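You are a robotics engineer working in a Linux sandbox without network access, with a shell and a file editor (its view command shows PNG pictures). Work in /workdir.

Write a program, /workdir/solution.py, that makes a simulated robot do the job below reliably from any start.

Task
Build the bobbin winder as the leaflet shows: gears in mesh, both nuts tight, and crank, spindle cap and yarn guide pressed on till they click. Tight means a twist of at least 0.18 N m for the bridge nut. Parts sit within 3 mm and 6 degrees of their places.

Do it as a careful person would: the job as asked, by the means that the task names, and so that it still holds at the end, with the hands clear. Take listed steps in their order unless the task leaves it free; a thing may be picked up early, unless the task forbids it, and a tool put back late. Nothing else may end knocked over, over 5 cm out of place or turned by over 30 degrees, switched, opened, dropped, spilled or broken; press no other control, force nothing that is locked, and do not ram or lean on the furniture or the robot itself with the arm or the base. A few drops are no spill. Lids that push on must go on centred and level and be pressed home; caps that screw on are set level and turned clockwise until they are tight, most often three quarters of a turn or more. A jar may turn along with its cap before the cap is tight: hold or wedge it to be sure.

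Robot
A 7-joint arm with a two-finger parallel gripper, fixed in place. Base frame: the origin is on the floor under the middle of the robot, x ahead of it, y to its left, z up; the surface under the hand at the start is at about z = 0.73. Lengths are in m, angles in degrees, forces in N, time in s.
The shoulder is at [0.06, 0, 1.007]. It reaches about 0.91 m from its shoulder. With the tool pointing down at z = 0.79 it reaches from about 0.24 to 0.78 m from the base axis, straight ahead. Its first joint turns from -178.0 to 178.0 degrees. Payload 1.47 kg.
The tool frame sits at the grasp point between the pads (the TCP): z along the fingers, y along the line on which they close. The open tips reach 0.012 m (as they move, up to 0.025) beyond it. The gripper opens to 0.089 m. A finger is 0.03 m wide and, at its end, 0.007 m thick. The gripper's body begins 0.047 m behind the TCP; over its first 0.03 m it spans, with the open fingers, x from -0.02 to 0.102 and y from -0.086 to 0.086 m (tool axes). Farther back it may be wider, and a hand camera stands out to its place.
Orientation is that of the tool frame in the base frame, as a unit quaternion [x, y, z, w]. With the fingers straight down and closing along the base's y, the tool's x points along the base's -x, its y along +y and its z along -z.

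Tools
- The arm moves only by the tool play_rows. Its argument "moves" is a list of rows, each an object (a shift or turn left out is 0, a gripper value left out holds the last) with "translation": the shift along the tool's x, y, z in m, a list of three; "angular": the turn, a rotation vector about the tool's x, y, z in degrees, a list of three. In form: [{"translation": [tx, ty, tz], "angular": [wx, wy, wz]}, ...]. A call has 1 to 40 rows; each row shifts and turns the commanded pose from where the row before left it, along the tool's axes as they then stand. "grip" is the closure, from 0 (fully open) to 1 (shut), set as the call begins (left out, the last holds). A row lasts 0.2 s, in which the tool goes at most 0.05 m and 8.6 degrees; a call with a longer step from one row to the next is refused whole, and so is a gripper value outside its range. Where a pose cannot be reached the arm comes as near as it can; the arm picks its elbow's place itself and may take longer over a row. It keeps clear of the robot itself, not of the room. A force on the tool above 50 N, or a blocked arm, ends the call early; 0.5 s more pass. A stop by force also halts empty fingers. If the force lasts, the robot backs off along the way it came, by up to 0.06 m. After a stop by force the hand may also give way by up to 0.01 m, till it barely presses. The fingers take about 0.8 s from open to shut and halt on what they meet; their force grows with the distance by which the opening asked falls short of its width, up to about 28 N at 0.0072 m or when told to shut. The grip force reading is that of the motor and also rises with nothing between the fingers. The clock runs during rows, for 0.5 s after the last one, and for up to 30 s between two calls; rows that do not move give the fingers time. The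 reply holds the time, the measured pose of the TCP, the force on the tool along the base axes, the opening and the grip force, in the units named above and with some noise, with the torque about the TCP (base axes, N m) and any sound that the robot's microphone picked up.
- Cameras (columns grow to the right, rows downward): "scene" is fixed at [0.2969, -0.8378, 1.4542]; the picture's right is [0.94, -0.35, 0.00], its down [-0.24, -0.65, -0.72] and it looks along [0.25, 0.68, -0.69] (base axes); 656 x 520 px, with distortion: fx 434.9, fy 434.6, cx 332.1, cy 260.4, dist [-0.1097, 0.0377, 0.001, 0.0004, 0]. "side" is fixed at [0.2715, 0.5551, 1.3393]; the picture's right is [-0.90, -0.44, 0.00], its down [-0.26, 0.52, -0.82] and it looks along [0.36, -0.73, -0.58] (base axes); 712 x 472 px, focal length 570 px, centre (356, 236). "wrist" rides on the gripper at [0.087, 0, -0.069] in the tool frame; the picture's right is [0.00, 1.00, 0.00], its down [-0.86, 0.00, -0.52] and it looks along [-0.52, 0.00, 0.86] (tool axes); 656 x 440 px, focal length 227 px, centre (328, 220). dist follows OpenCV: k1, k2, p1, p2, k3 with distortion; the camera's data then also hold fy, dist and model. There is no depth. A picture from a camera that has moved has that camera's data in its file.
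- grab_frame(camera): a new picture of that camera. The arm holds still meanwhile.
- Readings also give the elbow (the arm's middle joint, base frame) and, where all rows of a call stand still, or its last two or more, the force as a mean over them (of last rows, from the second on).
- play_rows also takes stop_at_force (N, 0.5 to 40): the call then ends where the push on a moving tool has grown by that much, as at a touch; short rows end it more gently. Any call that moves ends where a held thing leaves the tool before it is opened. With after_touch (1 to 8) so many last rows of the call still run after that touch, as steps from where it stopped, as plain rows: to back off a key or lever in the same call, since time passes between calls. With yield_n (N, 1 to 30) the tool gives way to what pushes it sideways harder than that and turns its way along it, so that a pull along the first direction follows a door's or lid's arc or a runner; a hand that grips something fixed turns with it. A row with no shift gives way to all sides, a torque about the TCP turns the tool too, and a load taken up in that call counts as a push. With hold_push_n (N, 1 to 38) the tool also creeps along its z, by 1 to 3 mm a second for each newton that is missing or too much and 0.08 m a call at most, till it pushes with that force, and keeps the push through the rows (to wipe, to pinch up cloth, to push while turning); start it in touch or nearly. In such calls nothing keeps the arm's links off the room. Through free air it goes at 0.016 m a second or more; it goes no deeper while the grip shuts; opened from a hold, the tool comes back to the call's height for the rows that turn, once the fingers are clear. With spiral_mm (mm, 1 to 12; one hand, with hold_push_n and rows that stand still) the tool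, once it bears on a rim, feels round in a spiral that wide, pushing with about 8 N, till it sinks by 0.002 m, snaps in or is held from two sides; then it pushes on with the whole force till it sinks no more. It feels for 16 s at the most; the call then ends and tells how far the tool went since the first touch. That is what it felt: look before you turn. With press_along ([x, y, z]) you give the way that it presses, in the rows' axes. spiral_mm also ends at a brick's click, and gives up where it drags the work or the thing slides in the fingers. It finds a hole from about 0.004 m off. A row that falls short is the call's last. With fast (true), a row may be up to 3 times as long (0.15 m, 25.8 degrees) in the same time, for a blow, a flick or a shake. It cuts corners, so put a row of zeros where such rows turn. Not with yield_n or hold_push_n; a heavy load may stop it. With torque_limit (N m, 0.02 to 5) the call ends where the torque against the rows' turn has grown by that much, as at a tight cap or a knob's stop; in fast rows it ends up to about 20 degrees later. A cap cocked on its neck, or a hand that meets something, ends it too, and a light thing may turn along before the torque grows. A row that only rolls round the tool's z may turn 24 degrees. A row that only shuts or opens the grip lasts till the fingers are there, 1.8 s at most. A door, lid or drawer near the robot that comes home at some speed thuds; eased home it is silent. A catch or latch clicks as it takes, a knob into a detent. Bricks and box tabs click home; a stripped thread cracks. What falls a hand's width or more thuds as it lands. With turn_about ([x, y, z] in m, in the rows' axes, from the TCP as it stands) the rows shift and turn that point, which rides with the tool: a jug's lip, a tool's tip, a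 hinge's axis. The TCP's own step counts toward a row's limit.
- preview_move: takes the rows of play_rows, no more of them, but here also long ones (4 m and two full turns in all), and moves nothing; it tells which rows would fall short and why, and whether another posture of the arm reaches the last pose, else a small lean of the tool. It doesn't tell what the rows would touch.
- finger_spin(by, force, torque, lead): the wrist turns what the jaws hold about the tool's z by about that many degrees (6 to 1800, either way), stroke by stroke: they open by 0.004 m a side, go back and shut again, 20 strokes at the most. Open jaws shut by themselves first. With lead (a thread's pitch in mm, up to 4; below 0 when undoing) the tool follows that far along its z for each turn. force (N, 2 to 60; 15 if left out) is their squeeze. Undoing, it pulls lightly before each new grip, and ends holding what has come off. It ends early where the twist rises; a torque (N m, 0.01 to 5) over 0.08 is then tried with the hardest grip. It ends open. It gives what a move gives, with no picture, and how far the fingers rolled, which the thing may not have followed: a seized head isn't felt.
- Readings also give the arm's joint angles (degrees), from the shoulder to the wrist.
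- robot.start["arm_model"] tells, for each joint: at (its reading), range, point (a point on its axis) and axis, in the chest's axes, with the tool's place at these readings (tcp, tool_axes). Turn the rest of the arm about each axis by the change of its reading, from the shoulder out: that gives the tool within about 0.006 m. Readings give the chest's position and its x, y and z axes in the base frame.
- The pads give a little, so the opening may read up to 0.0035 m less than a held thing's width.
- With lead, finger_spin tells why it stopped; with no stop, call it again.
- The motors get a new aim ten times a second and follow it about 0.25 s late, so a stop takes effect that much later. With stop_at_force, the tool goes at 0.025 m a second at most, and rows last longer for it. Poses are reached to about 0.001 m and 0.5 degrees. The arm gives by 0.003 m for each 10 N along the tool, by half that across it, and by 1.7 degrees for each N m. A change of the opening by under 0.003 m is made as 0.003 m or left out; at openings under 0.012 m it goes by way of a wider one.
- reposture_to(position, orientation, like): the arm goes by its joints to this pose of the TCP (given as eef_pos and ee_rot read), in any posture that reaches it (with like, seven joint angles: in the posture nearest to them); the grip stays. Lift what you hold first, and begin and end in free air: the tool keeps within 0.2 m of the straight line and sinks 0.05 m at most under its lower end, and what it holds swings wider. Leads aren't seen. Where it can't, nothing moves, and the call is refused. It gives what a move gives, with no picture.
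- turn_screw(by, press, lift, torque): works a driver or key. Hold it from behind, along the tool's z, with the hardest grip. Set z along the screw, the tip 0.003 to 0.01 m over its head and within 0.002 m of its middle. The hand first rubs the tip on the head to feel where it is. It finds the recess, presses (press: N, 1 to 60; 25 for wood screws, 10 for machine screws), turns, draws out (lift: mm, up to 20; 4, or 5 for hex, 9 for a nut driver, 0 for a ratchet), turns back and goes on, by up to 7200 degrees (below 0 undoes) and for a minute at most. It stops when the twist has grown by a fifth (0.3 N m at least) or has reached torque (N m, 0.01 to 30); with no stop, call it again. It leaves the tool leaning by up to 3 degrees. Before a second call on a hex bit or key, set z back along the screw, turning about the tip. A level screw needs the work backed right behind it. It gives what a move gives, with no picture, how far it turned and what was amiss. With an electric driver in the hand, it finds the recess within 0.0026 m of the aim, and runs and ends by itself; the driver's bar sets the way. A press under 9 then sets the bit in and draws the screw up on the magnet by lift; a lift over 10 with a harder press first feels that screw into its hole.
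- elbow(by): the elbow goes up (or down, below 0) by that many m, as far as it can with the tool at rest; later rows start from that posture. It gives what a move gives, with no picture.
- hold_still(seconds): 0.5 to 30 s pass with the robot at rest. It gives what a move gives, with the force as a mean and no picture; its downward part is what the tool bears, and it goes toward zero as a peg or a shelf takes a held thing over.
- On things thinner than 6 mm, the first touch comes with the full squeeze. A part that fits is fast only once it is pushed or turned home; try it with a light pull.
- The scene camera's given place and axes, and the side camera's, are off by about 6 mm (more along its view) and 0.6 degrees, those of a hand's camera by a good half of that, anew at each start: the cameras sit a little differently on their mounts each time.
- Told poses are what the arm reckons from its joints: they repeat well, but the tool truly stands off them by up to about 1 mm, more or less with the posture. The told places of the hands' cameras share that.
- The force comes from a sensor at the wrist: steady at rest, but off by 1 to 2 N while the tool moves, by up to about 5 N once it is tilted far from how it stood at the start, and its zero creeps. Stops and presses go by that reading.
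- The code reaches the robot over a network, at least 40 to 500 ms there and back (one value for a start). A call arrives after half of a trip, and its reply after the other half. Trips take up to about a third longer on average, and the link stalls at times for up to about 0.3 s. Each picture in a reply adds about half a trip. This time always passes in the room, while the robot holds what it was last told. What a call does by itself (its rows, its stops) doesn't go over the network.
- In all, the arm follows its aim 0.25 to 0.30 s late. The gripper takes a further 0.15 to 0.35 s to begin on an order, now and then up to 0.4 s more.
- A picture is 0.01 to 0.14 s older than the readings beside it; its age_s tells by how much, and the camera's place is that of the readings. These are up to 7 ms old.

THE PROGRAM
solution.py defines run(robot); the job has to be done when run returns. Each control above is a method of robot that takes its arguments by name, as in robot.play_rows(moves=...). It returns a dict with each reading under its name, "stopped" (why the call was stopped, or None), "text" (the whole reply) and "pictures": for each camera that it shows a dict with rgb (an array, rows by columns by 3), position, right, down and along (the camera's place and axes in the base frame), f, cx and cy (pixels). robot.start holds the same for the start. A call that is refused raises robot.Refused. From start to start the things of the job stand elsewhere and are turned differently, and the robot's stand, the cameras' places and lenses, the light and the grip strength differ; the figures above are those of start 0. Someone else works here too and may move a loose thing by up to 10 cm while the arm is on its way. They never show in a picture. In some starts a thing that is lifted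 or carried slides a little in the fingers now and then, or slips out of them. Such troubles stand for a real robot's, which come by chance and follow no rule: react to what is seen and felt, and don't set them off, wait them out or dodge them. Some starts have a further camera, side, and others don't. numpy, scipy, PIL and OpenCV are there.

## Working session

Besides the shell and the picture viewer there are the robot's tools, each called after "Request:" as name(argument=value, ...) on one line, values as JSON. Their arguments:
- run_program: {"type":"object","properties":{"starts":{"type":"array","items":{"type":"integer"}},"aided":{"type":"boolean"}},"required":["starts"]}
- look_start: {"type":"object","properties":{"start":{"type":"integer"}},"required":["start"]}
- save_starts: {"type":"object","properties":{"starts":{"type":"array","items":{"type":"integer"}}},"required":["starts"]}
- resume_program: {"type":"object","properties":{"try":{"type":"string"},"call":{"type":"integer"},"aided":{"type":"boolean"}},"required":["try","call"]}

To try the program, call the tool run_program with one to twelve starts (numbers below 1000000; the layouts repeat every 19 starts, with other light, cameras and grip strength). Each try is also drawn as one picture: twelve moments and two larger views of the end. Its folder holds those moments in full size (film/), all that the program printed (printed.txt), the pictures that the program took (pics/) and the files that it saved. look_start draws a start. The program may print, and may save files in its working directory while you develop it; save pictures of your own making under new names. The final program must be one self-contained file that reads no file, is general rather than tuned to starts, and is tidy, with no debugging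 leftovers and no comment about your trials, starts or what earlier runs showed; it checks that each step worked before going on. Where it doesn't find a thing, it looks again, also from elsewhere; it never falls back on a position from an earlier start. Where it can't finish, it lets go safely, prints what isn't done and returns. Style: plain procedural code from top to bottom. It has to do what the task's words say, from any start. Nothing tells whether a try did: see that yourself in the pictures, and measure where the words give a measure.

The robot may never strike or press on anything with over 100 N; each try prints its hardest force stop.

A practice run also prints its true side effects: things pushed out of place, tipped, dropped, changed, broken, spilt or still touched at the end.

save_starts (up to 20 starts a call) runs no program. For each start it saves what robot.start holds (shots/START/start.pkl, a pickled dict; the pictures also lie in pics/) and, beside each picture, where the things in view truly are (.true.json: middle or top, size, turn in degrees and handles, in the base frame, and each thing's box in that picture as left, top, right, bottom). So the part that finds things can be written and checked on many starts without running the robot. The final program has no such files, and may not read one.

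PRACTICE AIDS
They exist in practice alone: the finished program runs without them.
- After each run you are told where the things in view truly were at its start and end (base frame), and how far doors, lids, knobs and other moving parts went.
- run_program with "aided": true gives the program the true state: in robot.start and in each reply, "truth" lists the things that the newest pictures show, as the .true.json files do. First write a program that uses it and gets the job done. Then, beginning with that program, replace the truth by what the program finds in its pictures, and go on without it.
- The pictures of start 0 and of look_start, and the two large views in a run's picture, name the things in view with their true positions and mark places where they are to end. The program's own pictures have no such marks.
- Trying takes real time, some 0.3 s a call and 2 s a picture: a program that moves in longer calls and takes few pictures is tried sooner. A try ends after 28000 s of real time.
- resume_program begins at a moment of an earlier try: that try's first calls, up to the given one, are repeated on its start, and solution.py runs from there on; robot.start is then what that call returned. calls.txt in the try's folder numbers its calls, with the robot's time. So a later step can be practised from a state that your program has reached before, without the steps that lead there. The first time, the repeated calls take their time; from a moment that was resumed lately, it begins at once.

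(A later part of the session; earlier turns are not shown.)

```bash
cd /workdir && cat src/4_motion.py src/3_search.py
```

```text
# ------------------------------------------------------------------ the arm

STILL = {"translation": [0, 0, 0], "angular": [0, 0, 0]}
POINTING_DOWN = turn("x", 180)


class Setback(Exception):
    """A step didn't work, and has to be begun afresh."""


def learn_arm(start):
    model = start["arm_model"]
    chest = shift(*start["chest position"])
    chest[:3, :3] = np.array(start["chest axes"]).T
    tool = shift(*model["tcp"])
    tool[:3, :3] = Rotation.from_matrix(np.array(model["tool_axes"]).T).as_matrix()
    NOW["arm"] = dict(at=np.array(model["at"]), range=np.array(model["range"]), tool=chest @ tool,
                      points=placed(chest, np.array(model["point"])),
                      axes=unit(np.array(model["axis"]) @ chest[:3, :3].T))
    NOW["shoulder"] = NOW["arm"]["points"][0]


def arm_at(joints):
    """The tool's pose at these joint angles, and a point and the direction of each joint's axis."""
    arm, pose, points, axes = NOW["arm"], np.eye(4), [], []
    for point, axis, angle in zip(arm["points"], arm["axes"], np.radians(joints - arm["at"])):
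        points.append(placed(pose, point))
        axes.append(pose[:3, :3] @ axis)
        swing = spin(axis * angle)
        swing[:3, 3] = point - swing[:3, :3] @ point
        pose = pose @ swing
    return pose @ arm["tool"], np.array(points), np.array(axes)


def bearing_of(point):
    return heading(point - NOW["shoulder"])


def posture_for(pose):
    """Joint angles with the elbow straight up that reach a pose, or None."""
    bearing = bearing_of(placed(pose, -0.2 * UP))
    roll = np.clip(wrapped(bearing - heading(pose[:, 0])), -165, 165)
    joints = np.array([bearing, 20, 0, 110, 0, 50, roll])
    low, high = NOW["arm"]["range"].T + [[5], [-5]]
    low[3] = 30
    for _ in range(25):
        reached, points, axes = arm_at(joints)
        miss = np.r_[pose[:3, 3] - reached[:3, 3], 0.3 * rotation_vector(pose @ inv(reached))]
        if norm(miss) < 0.3 * MM:
            return joints
        effect = np.vstack([np.cross(axes, reached[:3, 3] - points).T, 0.3 * axes.T])
        effect[:, 2] = 0
        step = effect.T @ np.linalg.solve(effect @ effect.T + 3e-5 * np.eye(6), miss)
        joints = np.clip(joints + np.degrees(step * min(1, 0.4 / np.abs(step).max())), low, high)
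    return None


def hand_pose(point, azimuth, tilt=0):
    """The fingers lean by tilt toward the azimuth, and the camera is on that side."""
    return shift(*point) @ turn("z", azimuth) @ turn("y", -tilt) @ POINTING_DOWN


def between(start, goal, share):
    step = spin(share * rotation_vector(inv(start) @ goal))
    return shift(*share * (goal[:3, 3] - start[:3, 3])) @ start @ step


# ---------------------------------------------------------- keeping clear

def gather_obstacles(without=None):
    """Collect the points to keep clear of, each with the slack that its doubt allows."""
    things = [thing for thing in NOW["things"] if thing is not without and thing is not NOW["held"]]
    sure = [placed(thing["pose"], thing["hull"]) for thing in things]
    for thing in [thing for thing in things if thing["name"] == "leaflet"]:
        rim = placed(thing["pose"], thing["rim"])
        sure += [rim - share * (rim[:, 2:] - TABLE) * UP for share in spaced(0, 1, 0.1)]
    sure = np.vstack([np.zeros((0, 3))] + sure)
    points = np.vstack([sure, NOW["clutter"]])
    slack = np.r_[np.zeros(len(sure)), np.where(NOW["clutter"][:, 2] < TABLE + 0.014, 8, 3) * MM]
    keep = np.unique(np.round(points / (3 * MM)).astype(int) @ [1, 1 << 12, 1 << 24], True)[1]
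    NOW["obstacles"], NOW["slack"] = points[keep], slack[keep]
    NOW["tree"] = cKDTree(NOW["obstacles"])


def gaps_to_hand(local, opening):
    """Distances of points in the tool frame from the hand; below 0 inside it."""
    boxes = hand_boxes(opening)
    out = np.maximum(boxes[:, 0::2] - local[:, None], local[:, None] - boxes[:, 1::2])
    return (norm(out.clip(0), axis=2) + out.max(2).clip(None, 0)).min(1)


def hand_clearance(pose, opening):
    local = placed(inv(pose), NOW["obstacles"])
    near = (np.abs(local - [0.027, 0, -0.13]) < [0.115, 0.12, 0.19]).all(1)
    return np.min(gaps_to_hand(local[near], opening) + NOW["slack"][near], initial=0.03)


def arm_clearance(joints):
    """How far the wrist and the forearm stay from the obstacles."""
    pose, points, axes = arm_at(joints)
    spine = np.vstack([line(points[5], points[5] - 0.3 * axes[4], 0.03)[0],
                       line(points[5], placed(pose, -0.24 * UP), 0.03)[0], points[5]])
    return NOW["tree"].query(spine, distance_upper_bound=0.1)[0].min() - 0.062


def lowest_point(pose, opening):
    return placed(pose, corners_of(hand_boxes(opening)))[..., 2].min() - TABLE


def load_clearance(pose, opening):
    """How far the hand and what it holds stay from the obstacles and the table."""
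    gap = min(hand_clearance(pose, opening), lowest_point(pose, opening))
    if NOW["held"]:
        load = placed(pose @ NOW["held"]["in hand"], NOW["held"]["hull"][::5])
        gap = min(gap, load[:, 2].min() - TABLE,
                  NOW["tree"].query(load, distance_upper_bound=0.03)[0].min())
    return gap


# ------------------------------------------------------------------ moving

def note(reply):
    """Keep the readings of a reply; a part that has left the fingers is a setback."""
    hand = shift(*reply["eef_pos"])
    hand[:3, :3] = Rotation.from_quat(reply["ee_rot"]).as_matrix()
    NOW.update(hand=hand, joints=np.array(reply["joint angles"]), opening=reply["opening"],
               twist=np.array(reply["wrist_torque"]) @ hand[:3, 2], stopped=reply.get("stopped"))
    sounds = [row for row in reply.get("text", "").splitlines() if row.startswith("heard")]
    NOW["clicked"] |= any("snap" in sound or "click" in sound for sound in sounds)
    thing = NOW["held"]
    if thing:
        thing["pose"] = hand @ thing["in hand"]
        if NOW["opening"] < 0.4 * thing["width"]:
            NOW["held"] = None
            lose(thing)
            raise Setback(f"the {thing['name']} slipped out of the fingers")


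def lose(thing):
    """Forget where a thing is, but for where to begin looking for it."""
    NOW["things"] = [other for other in NOW["things"] if other is not thing]
    NOW["lost"][thing["name"]] = middle_of(thing)
    NOW["in doubt"] = True


def play(rows, **options):
    for first in range(0, len(rows), 40):
        note(NOW["robot"].play_rows(moves=rows[first:first + 40], **options))
        if NOW["stopped"]:
            break


def move(goal, step=0.04, pause=1, **options):
    """Take the tool straight from where it is measured to be to the goal."""
    way = inv(NOW["hand"]) @ goal
    count = int(max(norm(way[:3, 3]) / step, np.degrees(norm(rotation_vector(way))) / 7)) + 1
    poses = [between(np.eye(4), way, share) for share in np.linspace(0, 1, count + 1)]
    steps = [inv(a) @ b for a, b in zip(poses, poses[1:])]
    play([{"translation": row[:3, 3].tolist(), "angular": np.degrees(rotation_vector(row)).tolist()}
          for row in steps] + [STILL] * pause, **options)


def reach(goal, tries=2):
    """Move to the goal, and make up for what the arm falls short by."""
    for _ in range(tries):
        miss = inv(NOW["hand"]) @ goal
        if norm(miss[:3, 3]) < 0.7 * MM and norm(rotation_vector(miss)) < np.radians(0.3):
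            return
        move(goal, 0.015, 2)


def feel_way(goal, force=4, step=2.5 * MM):
    """Move slowly till the goal or a touch, and tell how far short of the goal that is."""
    way = unit(goal[:3, 3] - NOW["hand"][:3, 3])
    move(goal, step, 2, stop_at_force=force)
    return (goal[:3, 3] - NOW["hand"][:3, 3]) @ way


def set_opening(opening):
    grip = float(np.clip(1 - opening / WIDEST, 0, 1))
    if grip != NOW["grip"]:
        NOW["grip"] = grip
        play([STILL], grip=grip)
    if opening > 0 and abs(NOW["opening"] - opening) > 4 * MM:
        play([STILL] * 4, grip=grip)


def swing_to(pose, joints, halvings=2):
    """Go by the joints; a way that is refused as too wide a swing is taken in halves."""
    try:
        note(NOW["robot"].reposture_to(
            position=pose[:3, 3].tolist(), like=joints.tolist(),
            orientation=Rotation.from_matrix(pose[:3, :3]).as_quat().tolist()))
    except NOW["robot"].Refused as refusal:
        if not halvings:
            raise Setback(f"the arm refused a move ({refusal})")
        halfway = (NOW["joints"] + joints) / 2
        swing_to(arm_at(halfway)[0], halfway, halvings - 1)
        swing_to(pose, joints, halvings - 1)
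    if norm(NOW["hand"][:3, 3] - pose[:3, 3]) > 0.012:
        raise Setback(f"the arm stopped on its way ({NOW['stopped']})")


def raised(pose, height):
    """A pose taken up to this height, and in toward the shoulder as far as it has to be."""
    inward = unit((NOW["shoulder"] - pose[:3, 3]) * [1, 1, 0])
    for distance in (0, 0.015, 0.03, 0.06, -0.03, 0.1, -0.07):
        higher = shift(*inward * distance + UP * max(0, height - pose[2, 3])) @ pose
        joints = posture_for(higher)
        if joints is not None:
            return higher, joints
    return None, None


def travel(goal, opening=None):
    """Go up, over and down to the goal, as low as leaves room all the way."""
    gather_obstacles()
    start, width = NOW["hand"], max(NOW["opening"], opening or 0)
    at_ends = load_clearance(start, NOW["opening"]), load_clearance(goal, opening or width)
    for rise in (0, 0.02, 0.045, 0.075, 0.11, 0.15, 0.2, 0.26):
        height = max(start[2, 3], goal[2, 3]) + rise
        (first, joints_up), (last, joints_over) = raised(start, height), raised(goal, height)
        if height < start[2, 3] + 2 * MM:
            first, joints_up = start, NOW["joints"]
        if first is None or last is None:
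            continue
        shares = np.linspace(0, 1, 3 + int(np.abs(joints_over - joints_up).max() / 2.5))
        postures = [joints_up + share * (joints_over - joints_up) for share in shares]
        upright = [(start, first, NOW["opening"], at_ends[0]),
                   (goal, last, opening or width, at_ends[1])]
        if (all(arm_clearance(joints) > 0.005 and load_clearance(arm_at(joints)[0], width) > 0.02
                for joints in postures)
                and all(load_clearance(between(low, high, share), wide) > min(gap - MM, 3 * MM)
                        for low, high, wide, gap in upright for share in spaced(0, 1, 0.12))):
            break
    else:
        raise Setback("there is no free way for the arm")
    if first is not start:
        move(first, pause=0)
    if opening is not None:
        set_opening(opening)
    swing_to(last, joints_over)
    move(goal, pause=2)


def look():
    picture = NOW["robot"].grab_frame(camera="wrist")["pictures"]["wrist"]
    return prepared(picture, NOW["hand"], NOW["opening"])


# ---------------------------------------------------------- finding things

# Ranges of lightness, redness and blueness, as logarithms against the table's wood.
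COLOURS = {
    "wood": ((-0.55, 0.45), (-0.04, 0.05), (-0.14, 0.22)),
    "beech": ((-0.2, 0.9), (-0.05, 0.06), (-0.2, 0.16)),
    "birch": ((-0.8, 0.7), (-0.12, -0.025), (-0.05, 0.23)),
    "black": ((-3, -0.22), (-0.1, 0.08), (0.08, 0.55)),
    "blue": ((-1.6, 0.4), (-0.4, 0.1), (0.52, 1.4)),
    "brass": ((-2, 0.45), (-0.6, -0.02), (-2.5, -0.22)),
    "brown": ((-2, -0.28), (0.07, 0.28), (-0.35, 0.3)),
    "green": ((-1.6, 0.3), (-0.7, -0.16), (0.08, 0.45)),
    "orange": ((-1.1, 0.2), (0.11, 0.33), (-0.55, -0.04)),
    "red": ((-1.8, 0.35), (0.33, 1.3), (-0.05, 0.5)),
    "steel": ((-0.45, 1), (-0.11, 0.06), (0.2, 0.55)),
    "white": ((-0.15, 1), (-0.14, 0.02), (0.22, 0.5)),
    "paper": ((-0.15, 1), (-0.14, 0.04), (0.2, 0.55)),
}
SOFTNESS = np.array([0.08, 0.012, 0.025], np.float32)
CELL = 3 * MM
WORK_AREA = np.array([[0.2, -0.84], [1.05, 0.84]])
ON_TABLE, ANYHOW = (3, 3, 0, 0, 0, 4), (4, 4, 4, 10, 10, 10)
MOUNT_PLAY = (4, 4, 4, 0.5, 0.5, 0.5)


def likeness(tones, colour):
    """How well tones suit a colour, from 0 to 1."""
    low, high = (np.array(COLOURS[colour]).T + NOW["wood"]).astype(np.float32)
    inside = np.minimum(tones - low, high - tones) / SOFTNESS
    return (0.5 + 0.5 * np.tanh(inside / 2)).prod(-1)


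def busyness(view):
    """Over 1 where the picture has an edge, under 1 where it is as calm as the wood's grain."""
    slope = np.sqrt((view["across"] ** 2 + view["down"] ** 2).sum(2))
    return cv2.dilate(slope, np.ones((3, 3))) / float(0.07 * np.exp(NOW["wood"][0]))


def from_above(view, image, area, height):
    """An image of the view, cast on a level plane and laid out in cells (x by y)."""
    lens = np.array([[view["f"], 0, view["centre"][0]], [0, view["f"], view["centre"][1]],
                     [0, 0, 1]])
    cells = np.array([[0, CELL, area[0, 0]], [CELL, 0, area[0, 1]], [0, 0, TABLE + height],
                      [0, 0, 1]])
    mapping = lens @ inv(camera_of(view))[:3] @ cells
    rows, columns = np.round((area[1] - area[0]) / CELL).astype(int)
    cast = cv2.warpPerspective(image, mapping, (columns, rows),
                               flags=cv2.INTER_LINEAR | cv2.WARP_INVERSE_MAP)
    depth = mapping[2, 0] * np.arange(columns) + mapping[2, 1] * np.arange(rows)[:, None]
    cast[depth + mapping[2, 2] < 0.05] = 0
    return cast


def cells_of(points):
    """Index of these points in maps of the work area."""
    cells = np.round((points[..., :2] - WORK_AREA[0]) / CELL).astype(int)
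    return tuple(cells.clip(0, np.array(NOW["table"].shape) - 1).T)


def map_table(views):
    """Learn the colour of the table, which fills the room ahead, and how far it goes."""
    points = lattice(spaced(0.35, 0.75, 0.01), spaced(-0.4, 0.4, 0.01), [TABLE])
    tones = [sampled(view["tones"], pixels)[sampled(free_of_hand(view), pixels) > 0.9]
             for view in views for pixels in [pixels_of(view, points)]]
    NOW["wood"] = np.median(np.vstack(tones), 0)
    votes = sum(from_above(view, (likeness(view["tones"], "wood") - 0.55) * free_of_hand(view),
                           WORK_AREA, 0) for view in views)
    patches = ndimage.label(ndimage.binary_opening(votes > 0.05, iterations=7))[0]
    wooden = patches == 1 + np.argmax(np.bincount(patches.ravel())[1:])
    table = np.zeros(wooden.shape, np.uint8)
    cv2.fillConvexPoly(table, cv2.convexHull(cv2.findNonZero(wooden.astype(np.uint8))), 1)
    NOW["table"] = ndimage.distance_transform_edt(np.pad(table, 1))[1:-1, 1:-1] * CELL


def close_off(leaflet):
    """No part lies under the leaflet: its stand is there."""
    under = np.zeros(NOW["table"].shape, bool)
    under[cells_of(placed(leaflet["pose"], leaflet["hull"]))] = True
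    NOW["table"] = np.minimum(NOW["table"], ndimage.distance_transform_edt(~under) * CELL + 0.012)


def map_clutter(views):
    """Points of whatever else stands on the table: the columns that hide it in every view."""
    images = []
    for view in views:
        free = unexplained(view, 5)
        bare = (likeness(view["tones"], "wood") > 0.25) & (busyness(view) < 1)
        images.append(np.dstack([free * bare, free * ~bare]))
    standing, points = NOW["table"] > 0.03, [np.zeros((0, 3))]
    for height in np.arange(0.004, 0.13, 0.006):
        bare, hidden = sum(from_above(view, image, WORK_AREA, height)
                           for view, image in zip(views, images)).transpose(2, 0, 1)
        standing &= (bare < 0.5) & (hidden > 1.5)
        cells = np.argwhere(standing)
        points.append(np.c_[WORK_AREA[0] + cells * CELL, np.full(len(cells), TABLE + height)])
    NOW["clutter"] = np.vstack(points)


def probes_of(kind, rest):
    """Points on a resting part with their colours, points on its edges, and points round it."""
    shuffle = np.random.default_rng(0).permutation
    above = placed(inv(rest), UP)
    facing = kind["normals"] @ rest[2, :3]
    covered = blocked(kind["solids"], kind["skin"] + 0.3 * MM * kind["normals"], above)
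    inner = np.r_[shuffle(np.flatnonzero(~covered & (facing > 0.3)))[:40],
                  shuffle(np.flatnonzero(np.abs(facing) < 0.3))[:20]]
    skin = placed(rest, (kind["skin"] - 1.5 * MM * kind["normals"])[inner])
    rim = placed(rest, shuffle(kind["rim"][~blocked(kind["solids"], kind["rim"], above)])[:40])
    hull = placed(rest, kind["hull"])
    foot = hull[hull[:, 2] < 0.08, :2]
    ring = lattice(*[spaced(side.min() - 0.01, side.max() + 0.01, 2 * MM) for side in foot.T], [0])
    distance = cKDTree(foot).query(ring[:, :2])[0]
    ring = shuffle(ring[(distance > 4.5 * MM) & (distance < 7 * MM)])
    under = blocked(kind["solids"], placed(inv(rest), ring), above)
    return skin, kind["colours"][inner], rim, ring[np.argsort(under, kind="stable")[:40]]


def odd_stances(kind):
    """The ways in which a part that fell may lie on or against other things."""
    if kind["period"] < 360:
        leaning = [turn("y", angle) for angle in np.arange(22.5, 181, 22.5)]
    else:
        leaning = [turn(axis, angle) @ rest for rest in kind["rests"] + [UPSIDE_DOWN, ON_SIDE]
                   for axis in "xy" for angle in (-30, -15, 15, 30)]
    return kind["rests"] + [laid_down(kind, stance) for stance in leaning]


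def likely_poses(name, views, area, rests, heights):
    """Poses, on the table or so high over it, at which the views' colours and edges suit a
    part; the best come first."""
    kind, layers, found, askew = KIT[name], {}, [], len(heights) > 1
    border = int(kind["size"] / CELL) + 6
    wider = area + np.array([[-1], [1]]) * border * CELL
    masks = [free_of_hand(view) if askew else unexplained(view, 2) for view in views]
    looks = {colour: [likeness(view["tones"], colour) for view in views]
             for colour in {"wood", *kind["colours"]}}
    looks["edge"] = [np.tanh(0.5 * busyness(view) ** 2) for view in views]

    def layer(look, height):
        """How much the views have that look at that height, from -100 to 100."""
        key = look, round(height / (2 * CELL))
        if key not in layers:
            total = sum(from_above(view, cv2.merge([(image - 0.5) * mask, mask]), wider,
                                   key[1] * 2 * CELL)
                        for view, image, mask in zip(views, looks[look], masks))
            layers[key] = np.round(200 * total[..., 0] / (total[..., 1] + 0.3)).astype(np.int8)
        return layers[key]

    def gathered(maps, points, yaws):
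        rows, columns = np.array(maps[0].shape) - 2 * border
        totals = np.zeros((len(yaws), rows, columns), np.int16)
        for total, yaw in zip(totals, yaws):
            offsets = (placed(turn("z", yaw), points)[:, :2] / CELL).round().astype(int) + border
            for image, (i, j) in zip(maps, offsets):
                total += image[i:i + rows, j:j + columns]
        return totals / np.float32(200 * len(maps))

    step = np.clip(np.degrees(2 * CELL / kind["size"]), 3, 15)
    sectors = [spaced(start, start + 60, step) for start in range(0, 360, 60)]
    for rest in rests:
        skin, colours, rim, ring = probes_of(kind, rest)
        round_one = kind["period"] < 360 and abs(rest[2, 2]) > 0.99
        for height, yaws in product(heights, [[0]] if round_one else sectors):
            around = (0.4 * layer("wood", 0) * (not askew)
                      - 0.6 * np.max([layer(c, height) for c in set(colours)], 0)).astype(np.int8)
            inside = gathered([layer(c, z + height) for c, z in zip(colours, skin[:, 2])],
                              skin, yaws)
            outline = (gathered([layer("edge", z + height) for z in rim[:, 2]], rim, yaws) / 2
                       + gathered([around] * len(ring), ring, yaws))
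            scores = inside + np.minimum(outline, 2 * inside + 0.3)
            best = scores.max(0)
            for i, j in np.argwhere((best == ndimage.maximum_filter(best, 9)) & (best > 0.1)):
                found.append((best[i, j], np.r_[area[0] + CELL * np.array([i, j]), TABLE + height],
                              yaws[np.argmax(scores[:, i, j])], rest))
    for _, place, yaw, rest in sorted(found, key=lambda entry: -entry[0]):
        if NOW["table"][cells_of(place)] > 0.015:
            yield shift(*place) @ turn("z", yaw) @ rest


def edge_support(thing, view):
    """The share of a thing's edges that a picture bears out, and how many it could show."""
    _, pixels, normals = edges_in(thing, view)
    if len(pixels) < 12:
        return 0.0, 0
    miss, clear = nearest_edges(view, pixels, normals, 2)
    return np.mean(clear * np.exp(-0.5 * miss ** 2)), len(pixels)


def rating(thing, views):
    """How well the pictures bear a thing out by its edges and colours, from 0 to 1."""
    marks, weights = [0.0], [1e-9]
    for view in views:
        support, count = edge_support(thing, view)
        eye = placed(inv(thing["pose"]), camera_of(view)[:3, 3])
        facing = (unit(eye - thing["skin"]) * thing["normals"]).sum(1)
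        front = np.flatnonzero(facing > 0.3)
        front = front[::1 + len(front) // 150]
        front = front[in_sight(thing, view, (thing["skin"] + 0.3 * MM * thing["normals"])[front])]
        if count and len(front):
            tones = sampled(view["tones"], pixels_of(view, placed(thing["pose"],
                                                                  thing["skin"][front])))
            suits = np.zeros(len(front))
            for colour in set(thing["colours"][front]):
                suits += likeness(tones, colour) * (thing["colours"][front] == colour)
            marks.append(np.sqrt(support * np.average(suits, weights=facing[front])))
            weights.append(count)
    return np.average(marks, weights=weights)


def share_in_sight(thing, view):
    """How much of a thing's near side a picture shows, past the hand and the other things."""
    eye = placed(inv(thing["pose"]), camera_of(view)[:3, 3])
    points = (thing["skin"] + 0.3 * MM * thing["normals"])[::1 + len(thing["skin"]) // 300]
    points = points[~blocked(thing["solids"], points, eye)]
    return in_sight(thing, view, points).sum() / max(len(points), 1)


def best_views(thing, views, count=3):
    """The views that show most of a thing, and from nearest by."""
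    def worth(view):
        if not sampled(free_of_hand(view), pixels_of(view, hull)).any():
            return 0
        return share_in_sight(thing, view) ** 2 / norm(camera_of(view)[:3, 3] - middle_of(thing))

    hull = placed(thing["pose"], thing["hull"][::9])
    worths = [worth(view) for view in views]
    return [views[k] for k in np.argsort(worths)[::-1][:count] if worths[k] > 0.2]


def snap_to_edges(thing, views, poses, offsets):
    """Give a thing that one of the poses, moved by one of the offsets, with most edges under it."""
    marks = np.zeros((len(poses), len(offsets)))
    for mark, pose in zip(marks, poses):
        thing["pose"] = pose
        for view in views:
            points, _, normals = edges_in(thing, view)
            every = slice(None, None, 1 + len(points) // 250)
            pixels = pixels_of(view, points[every] + offsets[:, None])
            mark += edge_strength(view, pixels, normals[every]).sum(1) / (pixels.shape[1] + 10)
    pose, offset = np.unravel_index(np.argmax(marks), marks.shape)
    thing["pose"] = shift(*offsets[offset]) @ poses[pose]


def settle(thing, views, play=ON_TABLE, within=6 * MM):
    """Fit a thing whose place is roughly known; a gear's teeth may stand anyhow."""
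    spins = np.arange(0, thing["period"], 2.5) if 0 < thing["period"] < 360 else [0]
    span = np.linspace(-within, within, 11)
    snap_to_edges(thing, views[:2], [thing["pose"] @ turn("z", angle) for angle in spins],
                  lattice(span, span, [0]))
    fit(thing, views, play, (3, 2, 1.5, 1.5))


def overlap(a, b):
    """Whether two things would stand in each other's place."""
    if norm(middle_of(a) - middle_of(b)) > a["size"] + b["size"]:
        return False
    small, big = sorted((a, b), key=lambda thing: thing["size"])
    skin = placed(inv(big["pose"]) @ small["pose"], small["skin"])
    return np.mean(inside_of(big["solids"], skin)
                   | (cKDTree(big["skin"]).query(skin)[0] < 3 * MM)) > 0.4


def has_room(thing):
    return not any(overlap(thing, known) for known in NOW["things"])


def credit(thing, views):
    """A candidate's rating, less something if few views show it, if it lies far from the base
    plate, or if the fingers have felt for it there in vain."""
    shown = min(1, sum(share_in_sight(thing, view) for view in views) / 1.8)
    off = norm(middle_of(thing) - middle_of(NOW["base"] or thing))
    in_vain = sum(name == thing["name"] and norm(middle_of(thing) - place) < thing["size"]
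                  for name, place in NOW["in vain"])
    return rating(thing, views) * shown ** 0.4 * min(1, 1.5 - 0.8 * off) * 0.75 ** in_vain


def search(name, views, area=WORK_AREA, rests=None, askew=False):
    """The likeliest place of a part that isn't among the known things yet, or None. An askew
    part needn't rest on the bare table."""
    found, play = [], ANYHOW if askew else ON_TABLE
    poses = likely_poses(name, views, area,
                         odd_stances(KIT[name]) if askew else rests or KIT[name]["rests"],
                         np.arange(0, 0.075, 0.012) if askew else [0])
    things = (dict(thing_at(name, pose), awkward=askew) for pose in poses)
    for thing in islice(filter(has_room, things), 50 if askew else 10):
        shown = best_views(thing, views, 4 if askew else 3)
        fit(thing, shown, play, (6, 5, 4, 3) if askew else (4, 3))
        if rating(thing, shown) > 0.2 and has_room(thing):
            settle(thing, shown, play)
            if name in EITHER_WAY_UP and thing["pose"][2, 2] < 0:
                thing["pose"] = flipped(thing)
            found.append(dict(thing, rating=credit(thing, shown)))
    best = max(found, key=lambda thing: thing["rating"], default=None)
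    return best if best and best["rating"] > 0.38 else None
```

```bash
cd /workdir && cat src/5_plan.py
```

```text
# ------------------------------------------------------- choosing a grasp

def grip_between(width, closing, *lines):
    touches = [np.linspace(a, b, 9) * MM for a, b in lines]
    return dict(width=width * MM, closing=np.array(closing, float), touches=touches)


def grip_across(width, z0, z1):
    return grip_between(width, (0, 1, 0), [(0, 0, z0), (0, 0, z1)])


def grip_along(length, x=0):
    return grip_between(length, (0, 0, 1), [(x - 2, 0, length / 2), (x + 2, 0, length / 2)])


def bridge_grips(*places):
    return [grip_between(36, (1, 0, 0), [(0, y, 3.5), (0, y, 10)]) for y in places]


# Where the pads may hold each part. The first grip is the one that it is fitted with.
GRIPS = {
    "double gear": [grip_across(18, 28, 37)],
    "spindle gear": [grip_across(7.8, 98, 128), grip_across(17.2, 20, 50)],
    "large gear": [grip_across(17.5, 42, 66)],
    "spacer": [grip_across(18, 25, 38)],
    "bridge": bridge_grips(0, 40, -40),
    "nut": [grip_across(26, 4.5, 12)],
    "crank": [grip_across(24, 5, 16),
              grip_between(65, (1, 0, 0), [(-12, 0, 12), (-12, 0, 16)],
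                           [(53.6, 0, 18), (53.6, 0, 24)]),
              grip_between(16, (0, 0, 1), [(0, -8, 8), (0, 8, 8)])],
    "drive collar": [grip_across(30, 4, 12)],
    "bobbin": [grip_across(40, 54, 66)],
    "spindle cap": [grip_across(22, 5, 14)],
    "tension disc": [grip_across(32, 3.5, 9)],
    "yarn guide": [grip_across(16, 28, 42), grip_along(66)],
    "tension weight": [grip_across(24, 5, 16)],
}
# More grips, to get a part out of an awkward place.
SPARE_GRIPS = {
    "double gear": [grip_along(37)],
    "spindle gear": [grip_across(7.8, 58, 84)],
    "large gear": [grip_across(17, 1, 10)],
    "spacer": [grip_across(18, 12, 26), grip_along(38)],
    "bridge": bridge_grips(75, -75, 105, -105),
    "nut": [grip_along(12)],
    "crank": [grip_between(18.6, closing, [(44.3, 0, 19), (44.3, 0, 33)])
              for closing in ((1, 0, 0), (0, 1, 0))] + [grip_along(40, 44.3)],
    "drive collar": [grip_along(12)],
    "bobbin": [grip_across(15, 26, 40), grip_along(66)],
    "spindle cap": [grip_along(18)],
    "tension disc": [grip_along(9)],
    "yarn guide": [grip_across(16, 14, 28)],
    "tension weight": [grip_along(18)],
}
TILTS = (0, 15, -15, 25, -25, 35, -35, 45, -45, 55, -55)
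PICK_ROOM, RELEASE_ROOM, HOVER = 14 * MM, 8 * MM, 0.09


def stands(pose):
    return abs(pose[2, 2]) > 0.985


def twins_of(thing):
    """The poses in which a thing would look as it does, in groups that differ by a turn about
    the vertical alone. A round thing's y is level in all of them."""
    pose = thing["pose"]
    if thing["period"] == 360:
        return [[pose]]
    if stands(pose):
        return [[pose @ turn("z", angle) for angle in range(0, 360, 15)]]
    ends = [pose] + [flipped(thing)] * (thing["name"] in EITHER_WAY_UP)
    return [[end @ turn("z", heading(-end[2, :3]))] for end in ends]


def turned_like(thing, earlier):
    """A thing's pose, and for a round thing the one of its twins nearest to an earlier pose."""
    if thing["period"] == 360:
        return thing["pose"]
    change = inv(thing["pose"]) @ earlier
    return thing["pose"] @ turn("z", heading([change[0, 0] + change[1, 1],
                                              change[1, 0] - change[0, 1]]))


def pad_places(thing, grip, axes, stances):
    """The tool's pose in a part's frame with these axes that gives the pads the best hold, with
    the hand off the part's other places and off the table in all the stances, and its cost.
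    For an awkward part, poses to either side of that follow."""
    tip, touches = fingertip(grip["width"]), [touch @ axes[:3, :3] for touch in grip["touches"]]
    offsets = lattice(np.arange(-20, 21), [0], np.arange(-36, 25, 0.5))
    places = np.vstack(touches).mean(0) + offsets * MM
    holds = []
    for touch in touches:
        x, _, z = np.moveaxis(touch - places[:, None], 2, 0)
        side = 0.015 - np.abs(x)
        margin = np.minimum(side, np.minimum(tip - z, z - tip + 0.038))
        holds.append(((margin / (2 * MM)).clip(0, 1) * (1 + 10 * side - (tip - z))).mean(1))
    corners = np.vstack([corners_of(hand_boxes(grip["width"] + room)).reshape(-1, 3)
                         for room in (0, PICK_ROOM)])
    for stance in stances:
        rise = (stance @ axes)[2]
        holds.append(9 * (places @ rise[:3] + rise[3] + (corners @ rise[:3]).min() > 1.4 * MM))
    hull = thing["hull"][::3] @ axes[:3, :3]
    for aside in (0, -6, 6, -11, 11) if thing["awkward"] else (0,):
        hold = np.min(holds, 0) * (offsets[:, 0] == aside if aside else 1)
        for k in np.argsort(-hold)[:20:4] if aside else np.argsort(-hold)[:400:20]:
            if hold[k] > 0.4 and all(gaps_to_hand(hull - places[k], grip["width"] + room).min() > MM
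                                     for room in (4 * MM, PICK_ROOM)):
                yield axes @ shift(*places[k]), 6 * (1 - min(hold[k], 1)) + abs(aside) / 3
                break


def grasps_of(thing, grips, goal, steepest):
    """Ways to take a thing such that the hand leans by no more than steepest once it is in the
    goal stance, the handiest first."""
    grasps = []
    floors = bottom_of(thing) + np.array([1, 8, 15]) * MM if thing["awkward"] else [TABLE]
    for twins, floor in product(twins_of(thing), floors):
        stance = shift(z=-floor) @ twins[0]
        for grip, side, tilt in product(grips, (1, -1), TILTS):
            down = -np.sign(stance[2, 2]) * UP if stands(stance) else -stance[2, :3]
            y, axes = side * grip["closing"], np.eye(4)
            if abs(y @ down) > 0.6 or abs(y @ goal[2, :3]) > 0.2:
                continue
            if thing["awkward"]:
                down = unit(down - y * (y @ down))
            y = unit(y - down * (y @ down))
            axes[:3, :3] = np.array([np.cross(y, down), y, down]).T
            axes = axes @ turn("y", tilt)
            lean = angle_between((goal @ axes)[:3, 2], -UP)
            if lean > steepest:
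                continue
            off = thing["skin"].mean(0) - np.vstack(grip["touches"]).mean(0)
            lever = abs(off @ np.cross(y, stance[2, :3])) / MM
            for (tool, cost), twin in product(pad_places(thing, grip, axes, [stance, goal]), twins):
                hand = twin @ tool
                roll = abs(wrapped(heading(hand[:, 0]) - bearing_of(hand[:3, 3])))
                # With the camera on the low side of the hand, it sees the part at a flat angle.
                flat = max(0, -np.degrees(np.arcsin(hand[2, 0])) - 25)
                cost += max(abs(tilt), lean) / 15 + (roll / 90) ** 2 + flat / 4 + lever / 12
                grasps.append(dict(twin=twin, tool=tool, width=grip["width"], cost=cost * MM))
    return sorted(grasps, key=lambda grasp: grasp["cost"])


def merit_of(poses, opening):
    """The room that the hand has at these poses, less something for a strained arm."""
    merit = 0.012
    for pose in poses:
        merit = min(merit, hand_clearance(pose, opening))
        if merit < 2.5 * MM:
            return None
    postures = [posture_for(pose) for pose in (poses[0], poses[-1])]
    if any(joints is None or arm_clearance(joints) < 0 for joints in postures):
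        return None
    strain = max(max(0, 65 - joints[3]) / 5 + max(0, 15 - abs(joints[5])) / 3
                 + max(0, abs(joints[6]) - 140) / 8 + abs(joints[4]) / 45 for joints in postures)
    return merit - strain * MM


def best_of(options, judge):
    """The option with the most merit for its cost; options come cheapest first."""
    best, best_worth = None, -np.inf
    for option in options:
        if 0.012 - option["cost"] < best_worth + 0.5 * MM:
            break
        merit = judge(option)
        if merit is not None and merit - option["cost"] > best_worth:
            best, best_worth = option, merit - option["cost"]
    return best


def approach_of(hand):
    return [hand @ shift(z=-back) for back in (0, 0.015, 0.035, 0.06, HOVER)]


def pick_merit(grasp):
    """The merit of a grasp, less if one like it has failed and none if two have. Where room is
    short, the fingers open less for it."""
    hand = grasp["twin"] @ grasp["tool"]
    poses = approach_of(hand)
    failures = sum(norm(placed(hand - other, 0.02 * UP)) < 0.015
                   and abs(hand[:3, 1] @ other[:3, 1]) > 0.85 for other in NOW["failed grasps"])
    for room, doubt in ((PICK_ROOM, 0), (PICK_ROOM / 2, 5 * MM)) if failures < 2 else ():
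        grasp["opening"] = grasp["width"] + room
        merit = merit_of(poses[:-1] + [shift(z=0.03) @ hand] + poses[-1:], grasp["opening"])
        if merit is not None:
            return merit - doubt - 8 * MM * failures
    return None


def way_down(target, tool, width, height, yaws):
    """The best yaw about the target's z at which to lower a held part to it from a height."""
    options = []
    for yaw in yaws:
        pose = turned_about(target[:3, 3], turn("z", yaw)) @ target
        hand = pose @ tool
        roll = abs(wrapped(heading(hand[:, 0]) - bearing_of(hand[:3, 3])))
        options.append(dict(yaw=yaw, pose=pose, hand=hand, cost=(roll / 90) ** 2 * MM))

    def judge(option):
        above = [shift(z=rise) @ option["hand"] for rise in spaced(0, height, 0.015)]
        option["merit"] = merit_of(approach_of(option["hand"])[:4] + above, width + RELEASE_ROOM)
        return option["merit"]

    return best_of(sorted(options, key=lambda option: option["cost"]), judge)


def free_spots(thing):
    """Roomy places on the table within easy reach, the handiest first."""
    spots = lattice(*[spaced(*span, 0.02) for span in WORK_AREA.T], [TABLE])
    tall = NOW["obstacles"][NOW["slack"] < 5 * MM]
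    room = np.minimum(cKDTree(tall[:, :2]).query(spots[:, :2])[0], NOW["table"][cells_of(spots)])
    radius = norm((spots - NOW["shoulder"])[:, :2], axis=1)
    worth = (room.clip(0, 0.11) - (np.abs(radius - 0.51) - 0.07).clip(0)
             - 0.1 * norm(spots - middle_of(thing), axis=1))
    worth[room < norm(thing["hull"][:, :2] - thing["middle"][:2], axis=1).max() + 0.025] = -9
    chosen = []
    while len(chosen) < 3 and worth.max() > -1:
        chosen.append(spots[np.argmax(worth)])
        worth[norm(spots - chosen[-1], axis=1) < 0.09] = -9
    return chosen


def grasp_to_fit(thing, step):
    """A grasp with which a thing can go straight to its place in the winder, or None."""
    guide, known = thing["name"] == "yarn guide", {}
    if thing["awkward"] or not (stands(thing["pose"]) or guide):
        return None

    def judge(grasp):
        merit = pick_merit(grasp)
        key = grasp["tool"].tobytes()
        if merit is not None and key not in known:
            known[key] = way_in(step, grasp["tool"], grasp["width"])
        return None if merit is None or known[key] is None else min(merit, known[key]["merit"])

    stance = shift(z=-12.5 * MM) if guide else UPRIGHT
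    return best_of(grasps_of(thing, GRIPS[thing["name"]][:1], stance, 56 if guide else 1), judge)


def ways_to_move(thing, stance):
    """Grasps of a thing, each with a pose in this stance to set it down in."""
    grips = GRIPS[thing["name"]] + SPARE_GRIPS[thing["name"]] * thing["awkward"]
    grasps, spots = grasps_of(thing, grips, stance, 56), free_spots(thing)
    for _ in range(3):
        grasp = best_of(grasps, pick_merit)
        for spot in spots if grasp else ():
            yaws = range(0, 360, 15)
            while down := way_down(shift(*spot) @ stance, grasp["tool"], grasp["width"] + 6 * MM,
                                   0.03, yaws):
                yield dict(grasp, down=down["pose"])
                yaws = [yaw for yaw in yaws if abs(wrapped(yaw - down["yaw"])) > 70]
        grasps = [other for other in grasps if grasp and other["tool"] is not grasp["tool"]]


def grasp_to_move(thing, step, hops=2):
    """A grasp, with a pose to set the thing down in, that brings it nearer to being fitted."""
    ready = max(thing["rests"], key=lambda rest: rest[2, 2])
    for grasp in ways_to_move(thing, ready):
        if grasp_to_fit(dict(thing, pose=grasp["down"], awkward=False), step):
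            return grasp
    for stance in thing["rests"] * (hops > 1):
        for grasp in islice(ways_to_move(thing, stance), 4):
            if grasp_to_move(dict(thing, pose=grasp["down"], awkward=False), step, hops - 1):
                return grasp
    return None


def way_to_push(thing):
    """Where the shut fingers begin and end a push that gives a thing more room, or None."""
    hull, length = placed(thing["pose"], thing["hull"]), 0.03 + thing["size"] / 2
    centre = shift(*middle_of(thing)[:2], bottom_of(thing) + 3 * MM + fingertip(0))
    pushes = []
    for angle, azimuth in product(range(0, 360, 15), (0, 90, 180, 270)):
        lane = centre @ turn("z", heading(thing["pose"][:, 1]) + angle)
        x, y, _ = placed(inv(lane), hull).T
        rear = x[np.abs(y) < 0.02].min()
        poses = [lane @ hand_pose([along, 0, 0], azimuth)
                 for along in np.linspace(rear - 0.026, rear - 0.01 + length, 8)]
        gaps = [NOW["tree"].query(hull[::5] + share * length * lane[:3, 0])[0]
                for share in (0.3, 0.6, 1)]
        crowding = np.mean(1 / np.clip(gaps, MM, 0.04))
        pushes.append((crowding, approach_of(poses[0])[::-1] + poses))
    for _, poses in sorted(pushes, key=lambda push: push[0]):
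        if merit_of(poses, 0) is not None:
            return poses[-8], poses[-1]
    return None


# ------------------------------------------------------------- the leaflet

def step_of(name, at, seat, entry, yaw=0, loose=0.0, let_go=None, press_at=0):
    """Heights over the table, in mm: seat, of the part's foot at the end; entry, of what it is
    threaded on; let_go, where the hand has to stop. It stays loose mm higher till it is made
    fast, and may be pressed home press_at mm over its foot."""
    return {"name": name, "place": shift(*np.r_[at, seat] * MM) @ turn("z", yaw),
            "entry": (entry - seat) * MM, "loose": loose * MM, "falls": let_go is not None,
            "rest": ((let_go or seat) - seat + loose) * MM, "press at": press_at * MM}


STEPS = [
    step_of("double gear", DOUBLE_PIN, 10, 40),
    step_of("spindle gear", SPINDLE_PIN, 10, 40),
    step_of("large gear", LARGE_PIN, 10, 40),
    step_of("spacer", FAR_STUD, 10, 72),
    step_of("spacer", NEAR_STUD, 10, 72),
    step_of("bridge", (0, 26.5), 48, 151),
    step_of("nut", FAR_STUD, 58, 72, loose=5.8),
    step_of("nut", NEAR_STUD, 58, 72, loose=5.8),
    step_of("crank", LARGE_PIN, 76, 87, yaw=-90, loose=1.5, press_at=16),
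    step_of("drive collar", SPINDLE_PIN, 62, 151, let_go=92),
    step_of("bobbin", SPINDLE_PIN, 74, 151),
    step_of("spindle cap", SPINDLE_PIN, 141, 151, loose=1.3, press_at=18),
    step_of("tension disc", POST, 40, 62),
    step_of("yarn guide", SOCKET, 12, 25.5, loose=1, press_at=66),
    step_of("tension weight", POST, 49, 62),
]


def place_of(step):
    return NOW["base"]["pose"] @ step["place"]


def way_in(step, tool, width):
    """How the hand best stands when it brings a part to its place, or None."""
    keyed = KIT[step["name"]]["period"] == 360
    yaws = [0] if keyed else np.arange(0, 360, 15) - heading(tool[:, 1])
    return way_down(shift(z=step["rest"]) @ place_of(step), tool, width,
                    step["entry"] - step["rest"] + 0.03, yaws)
```

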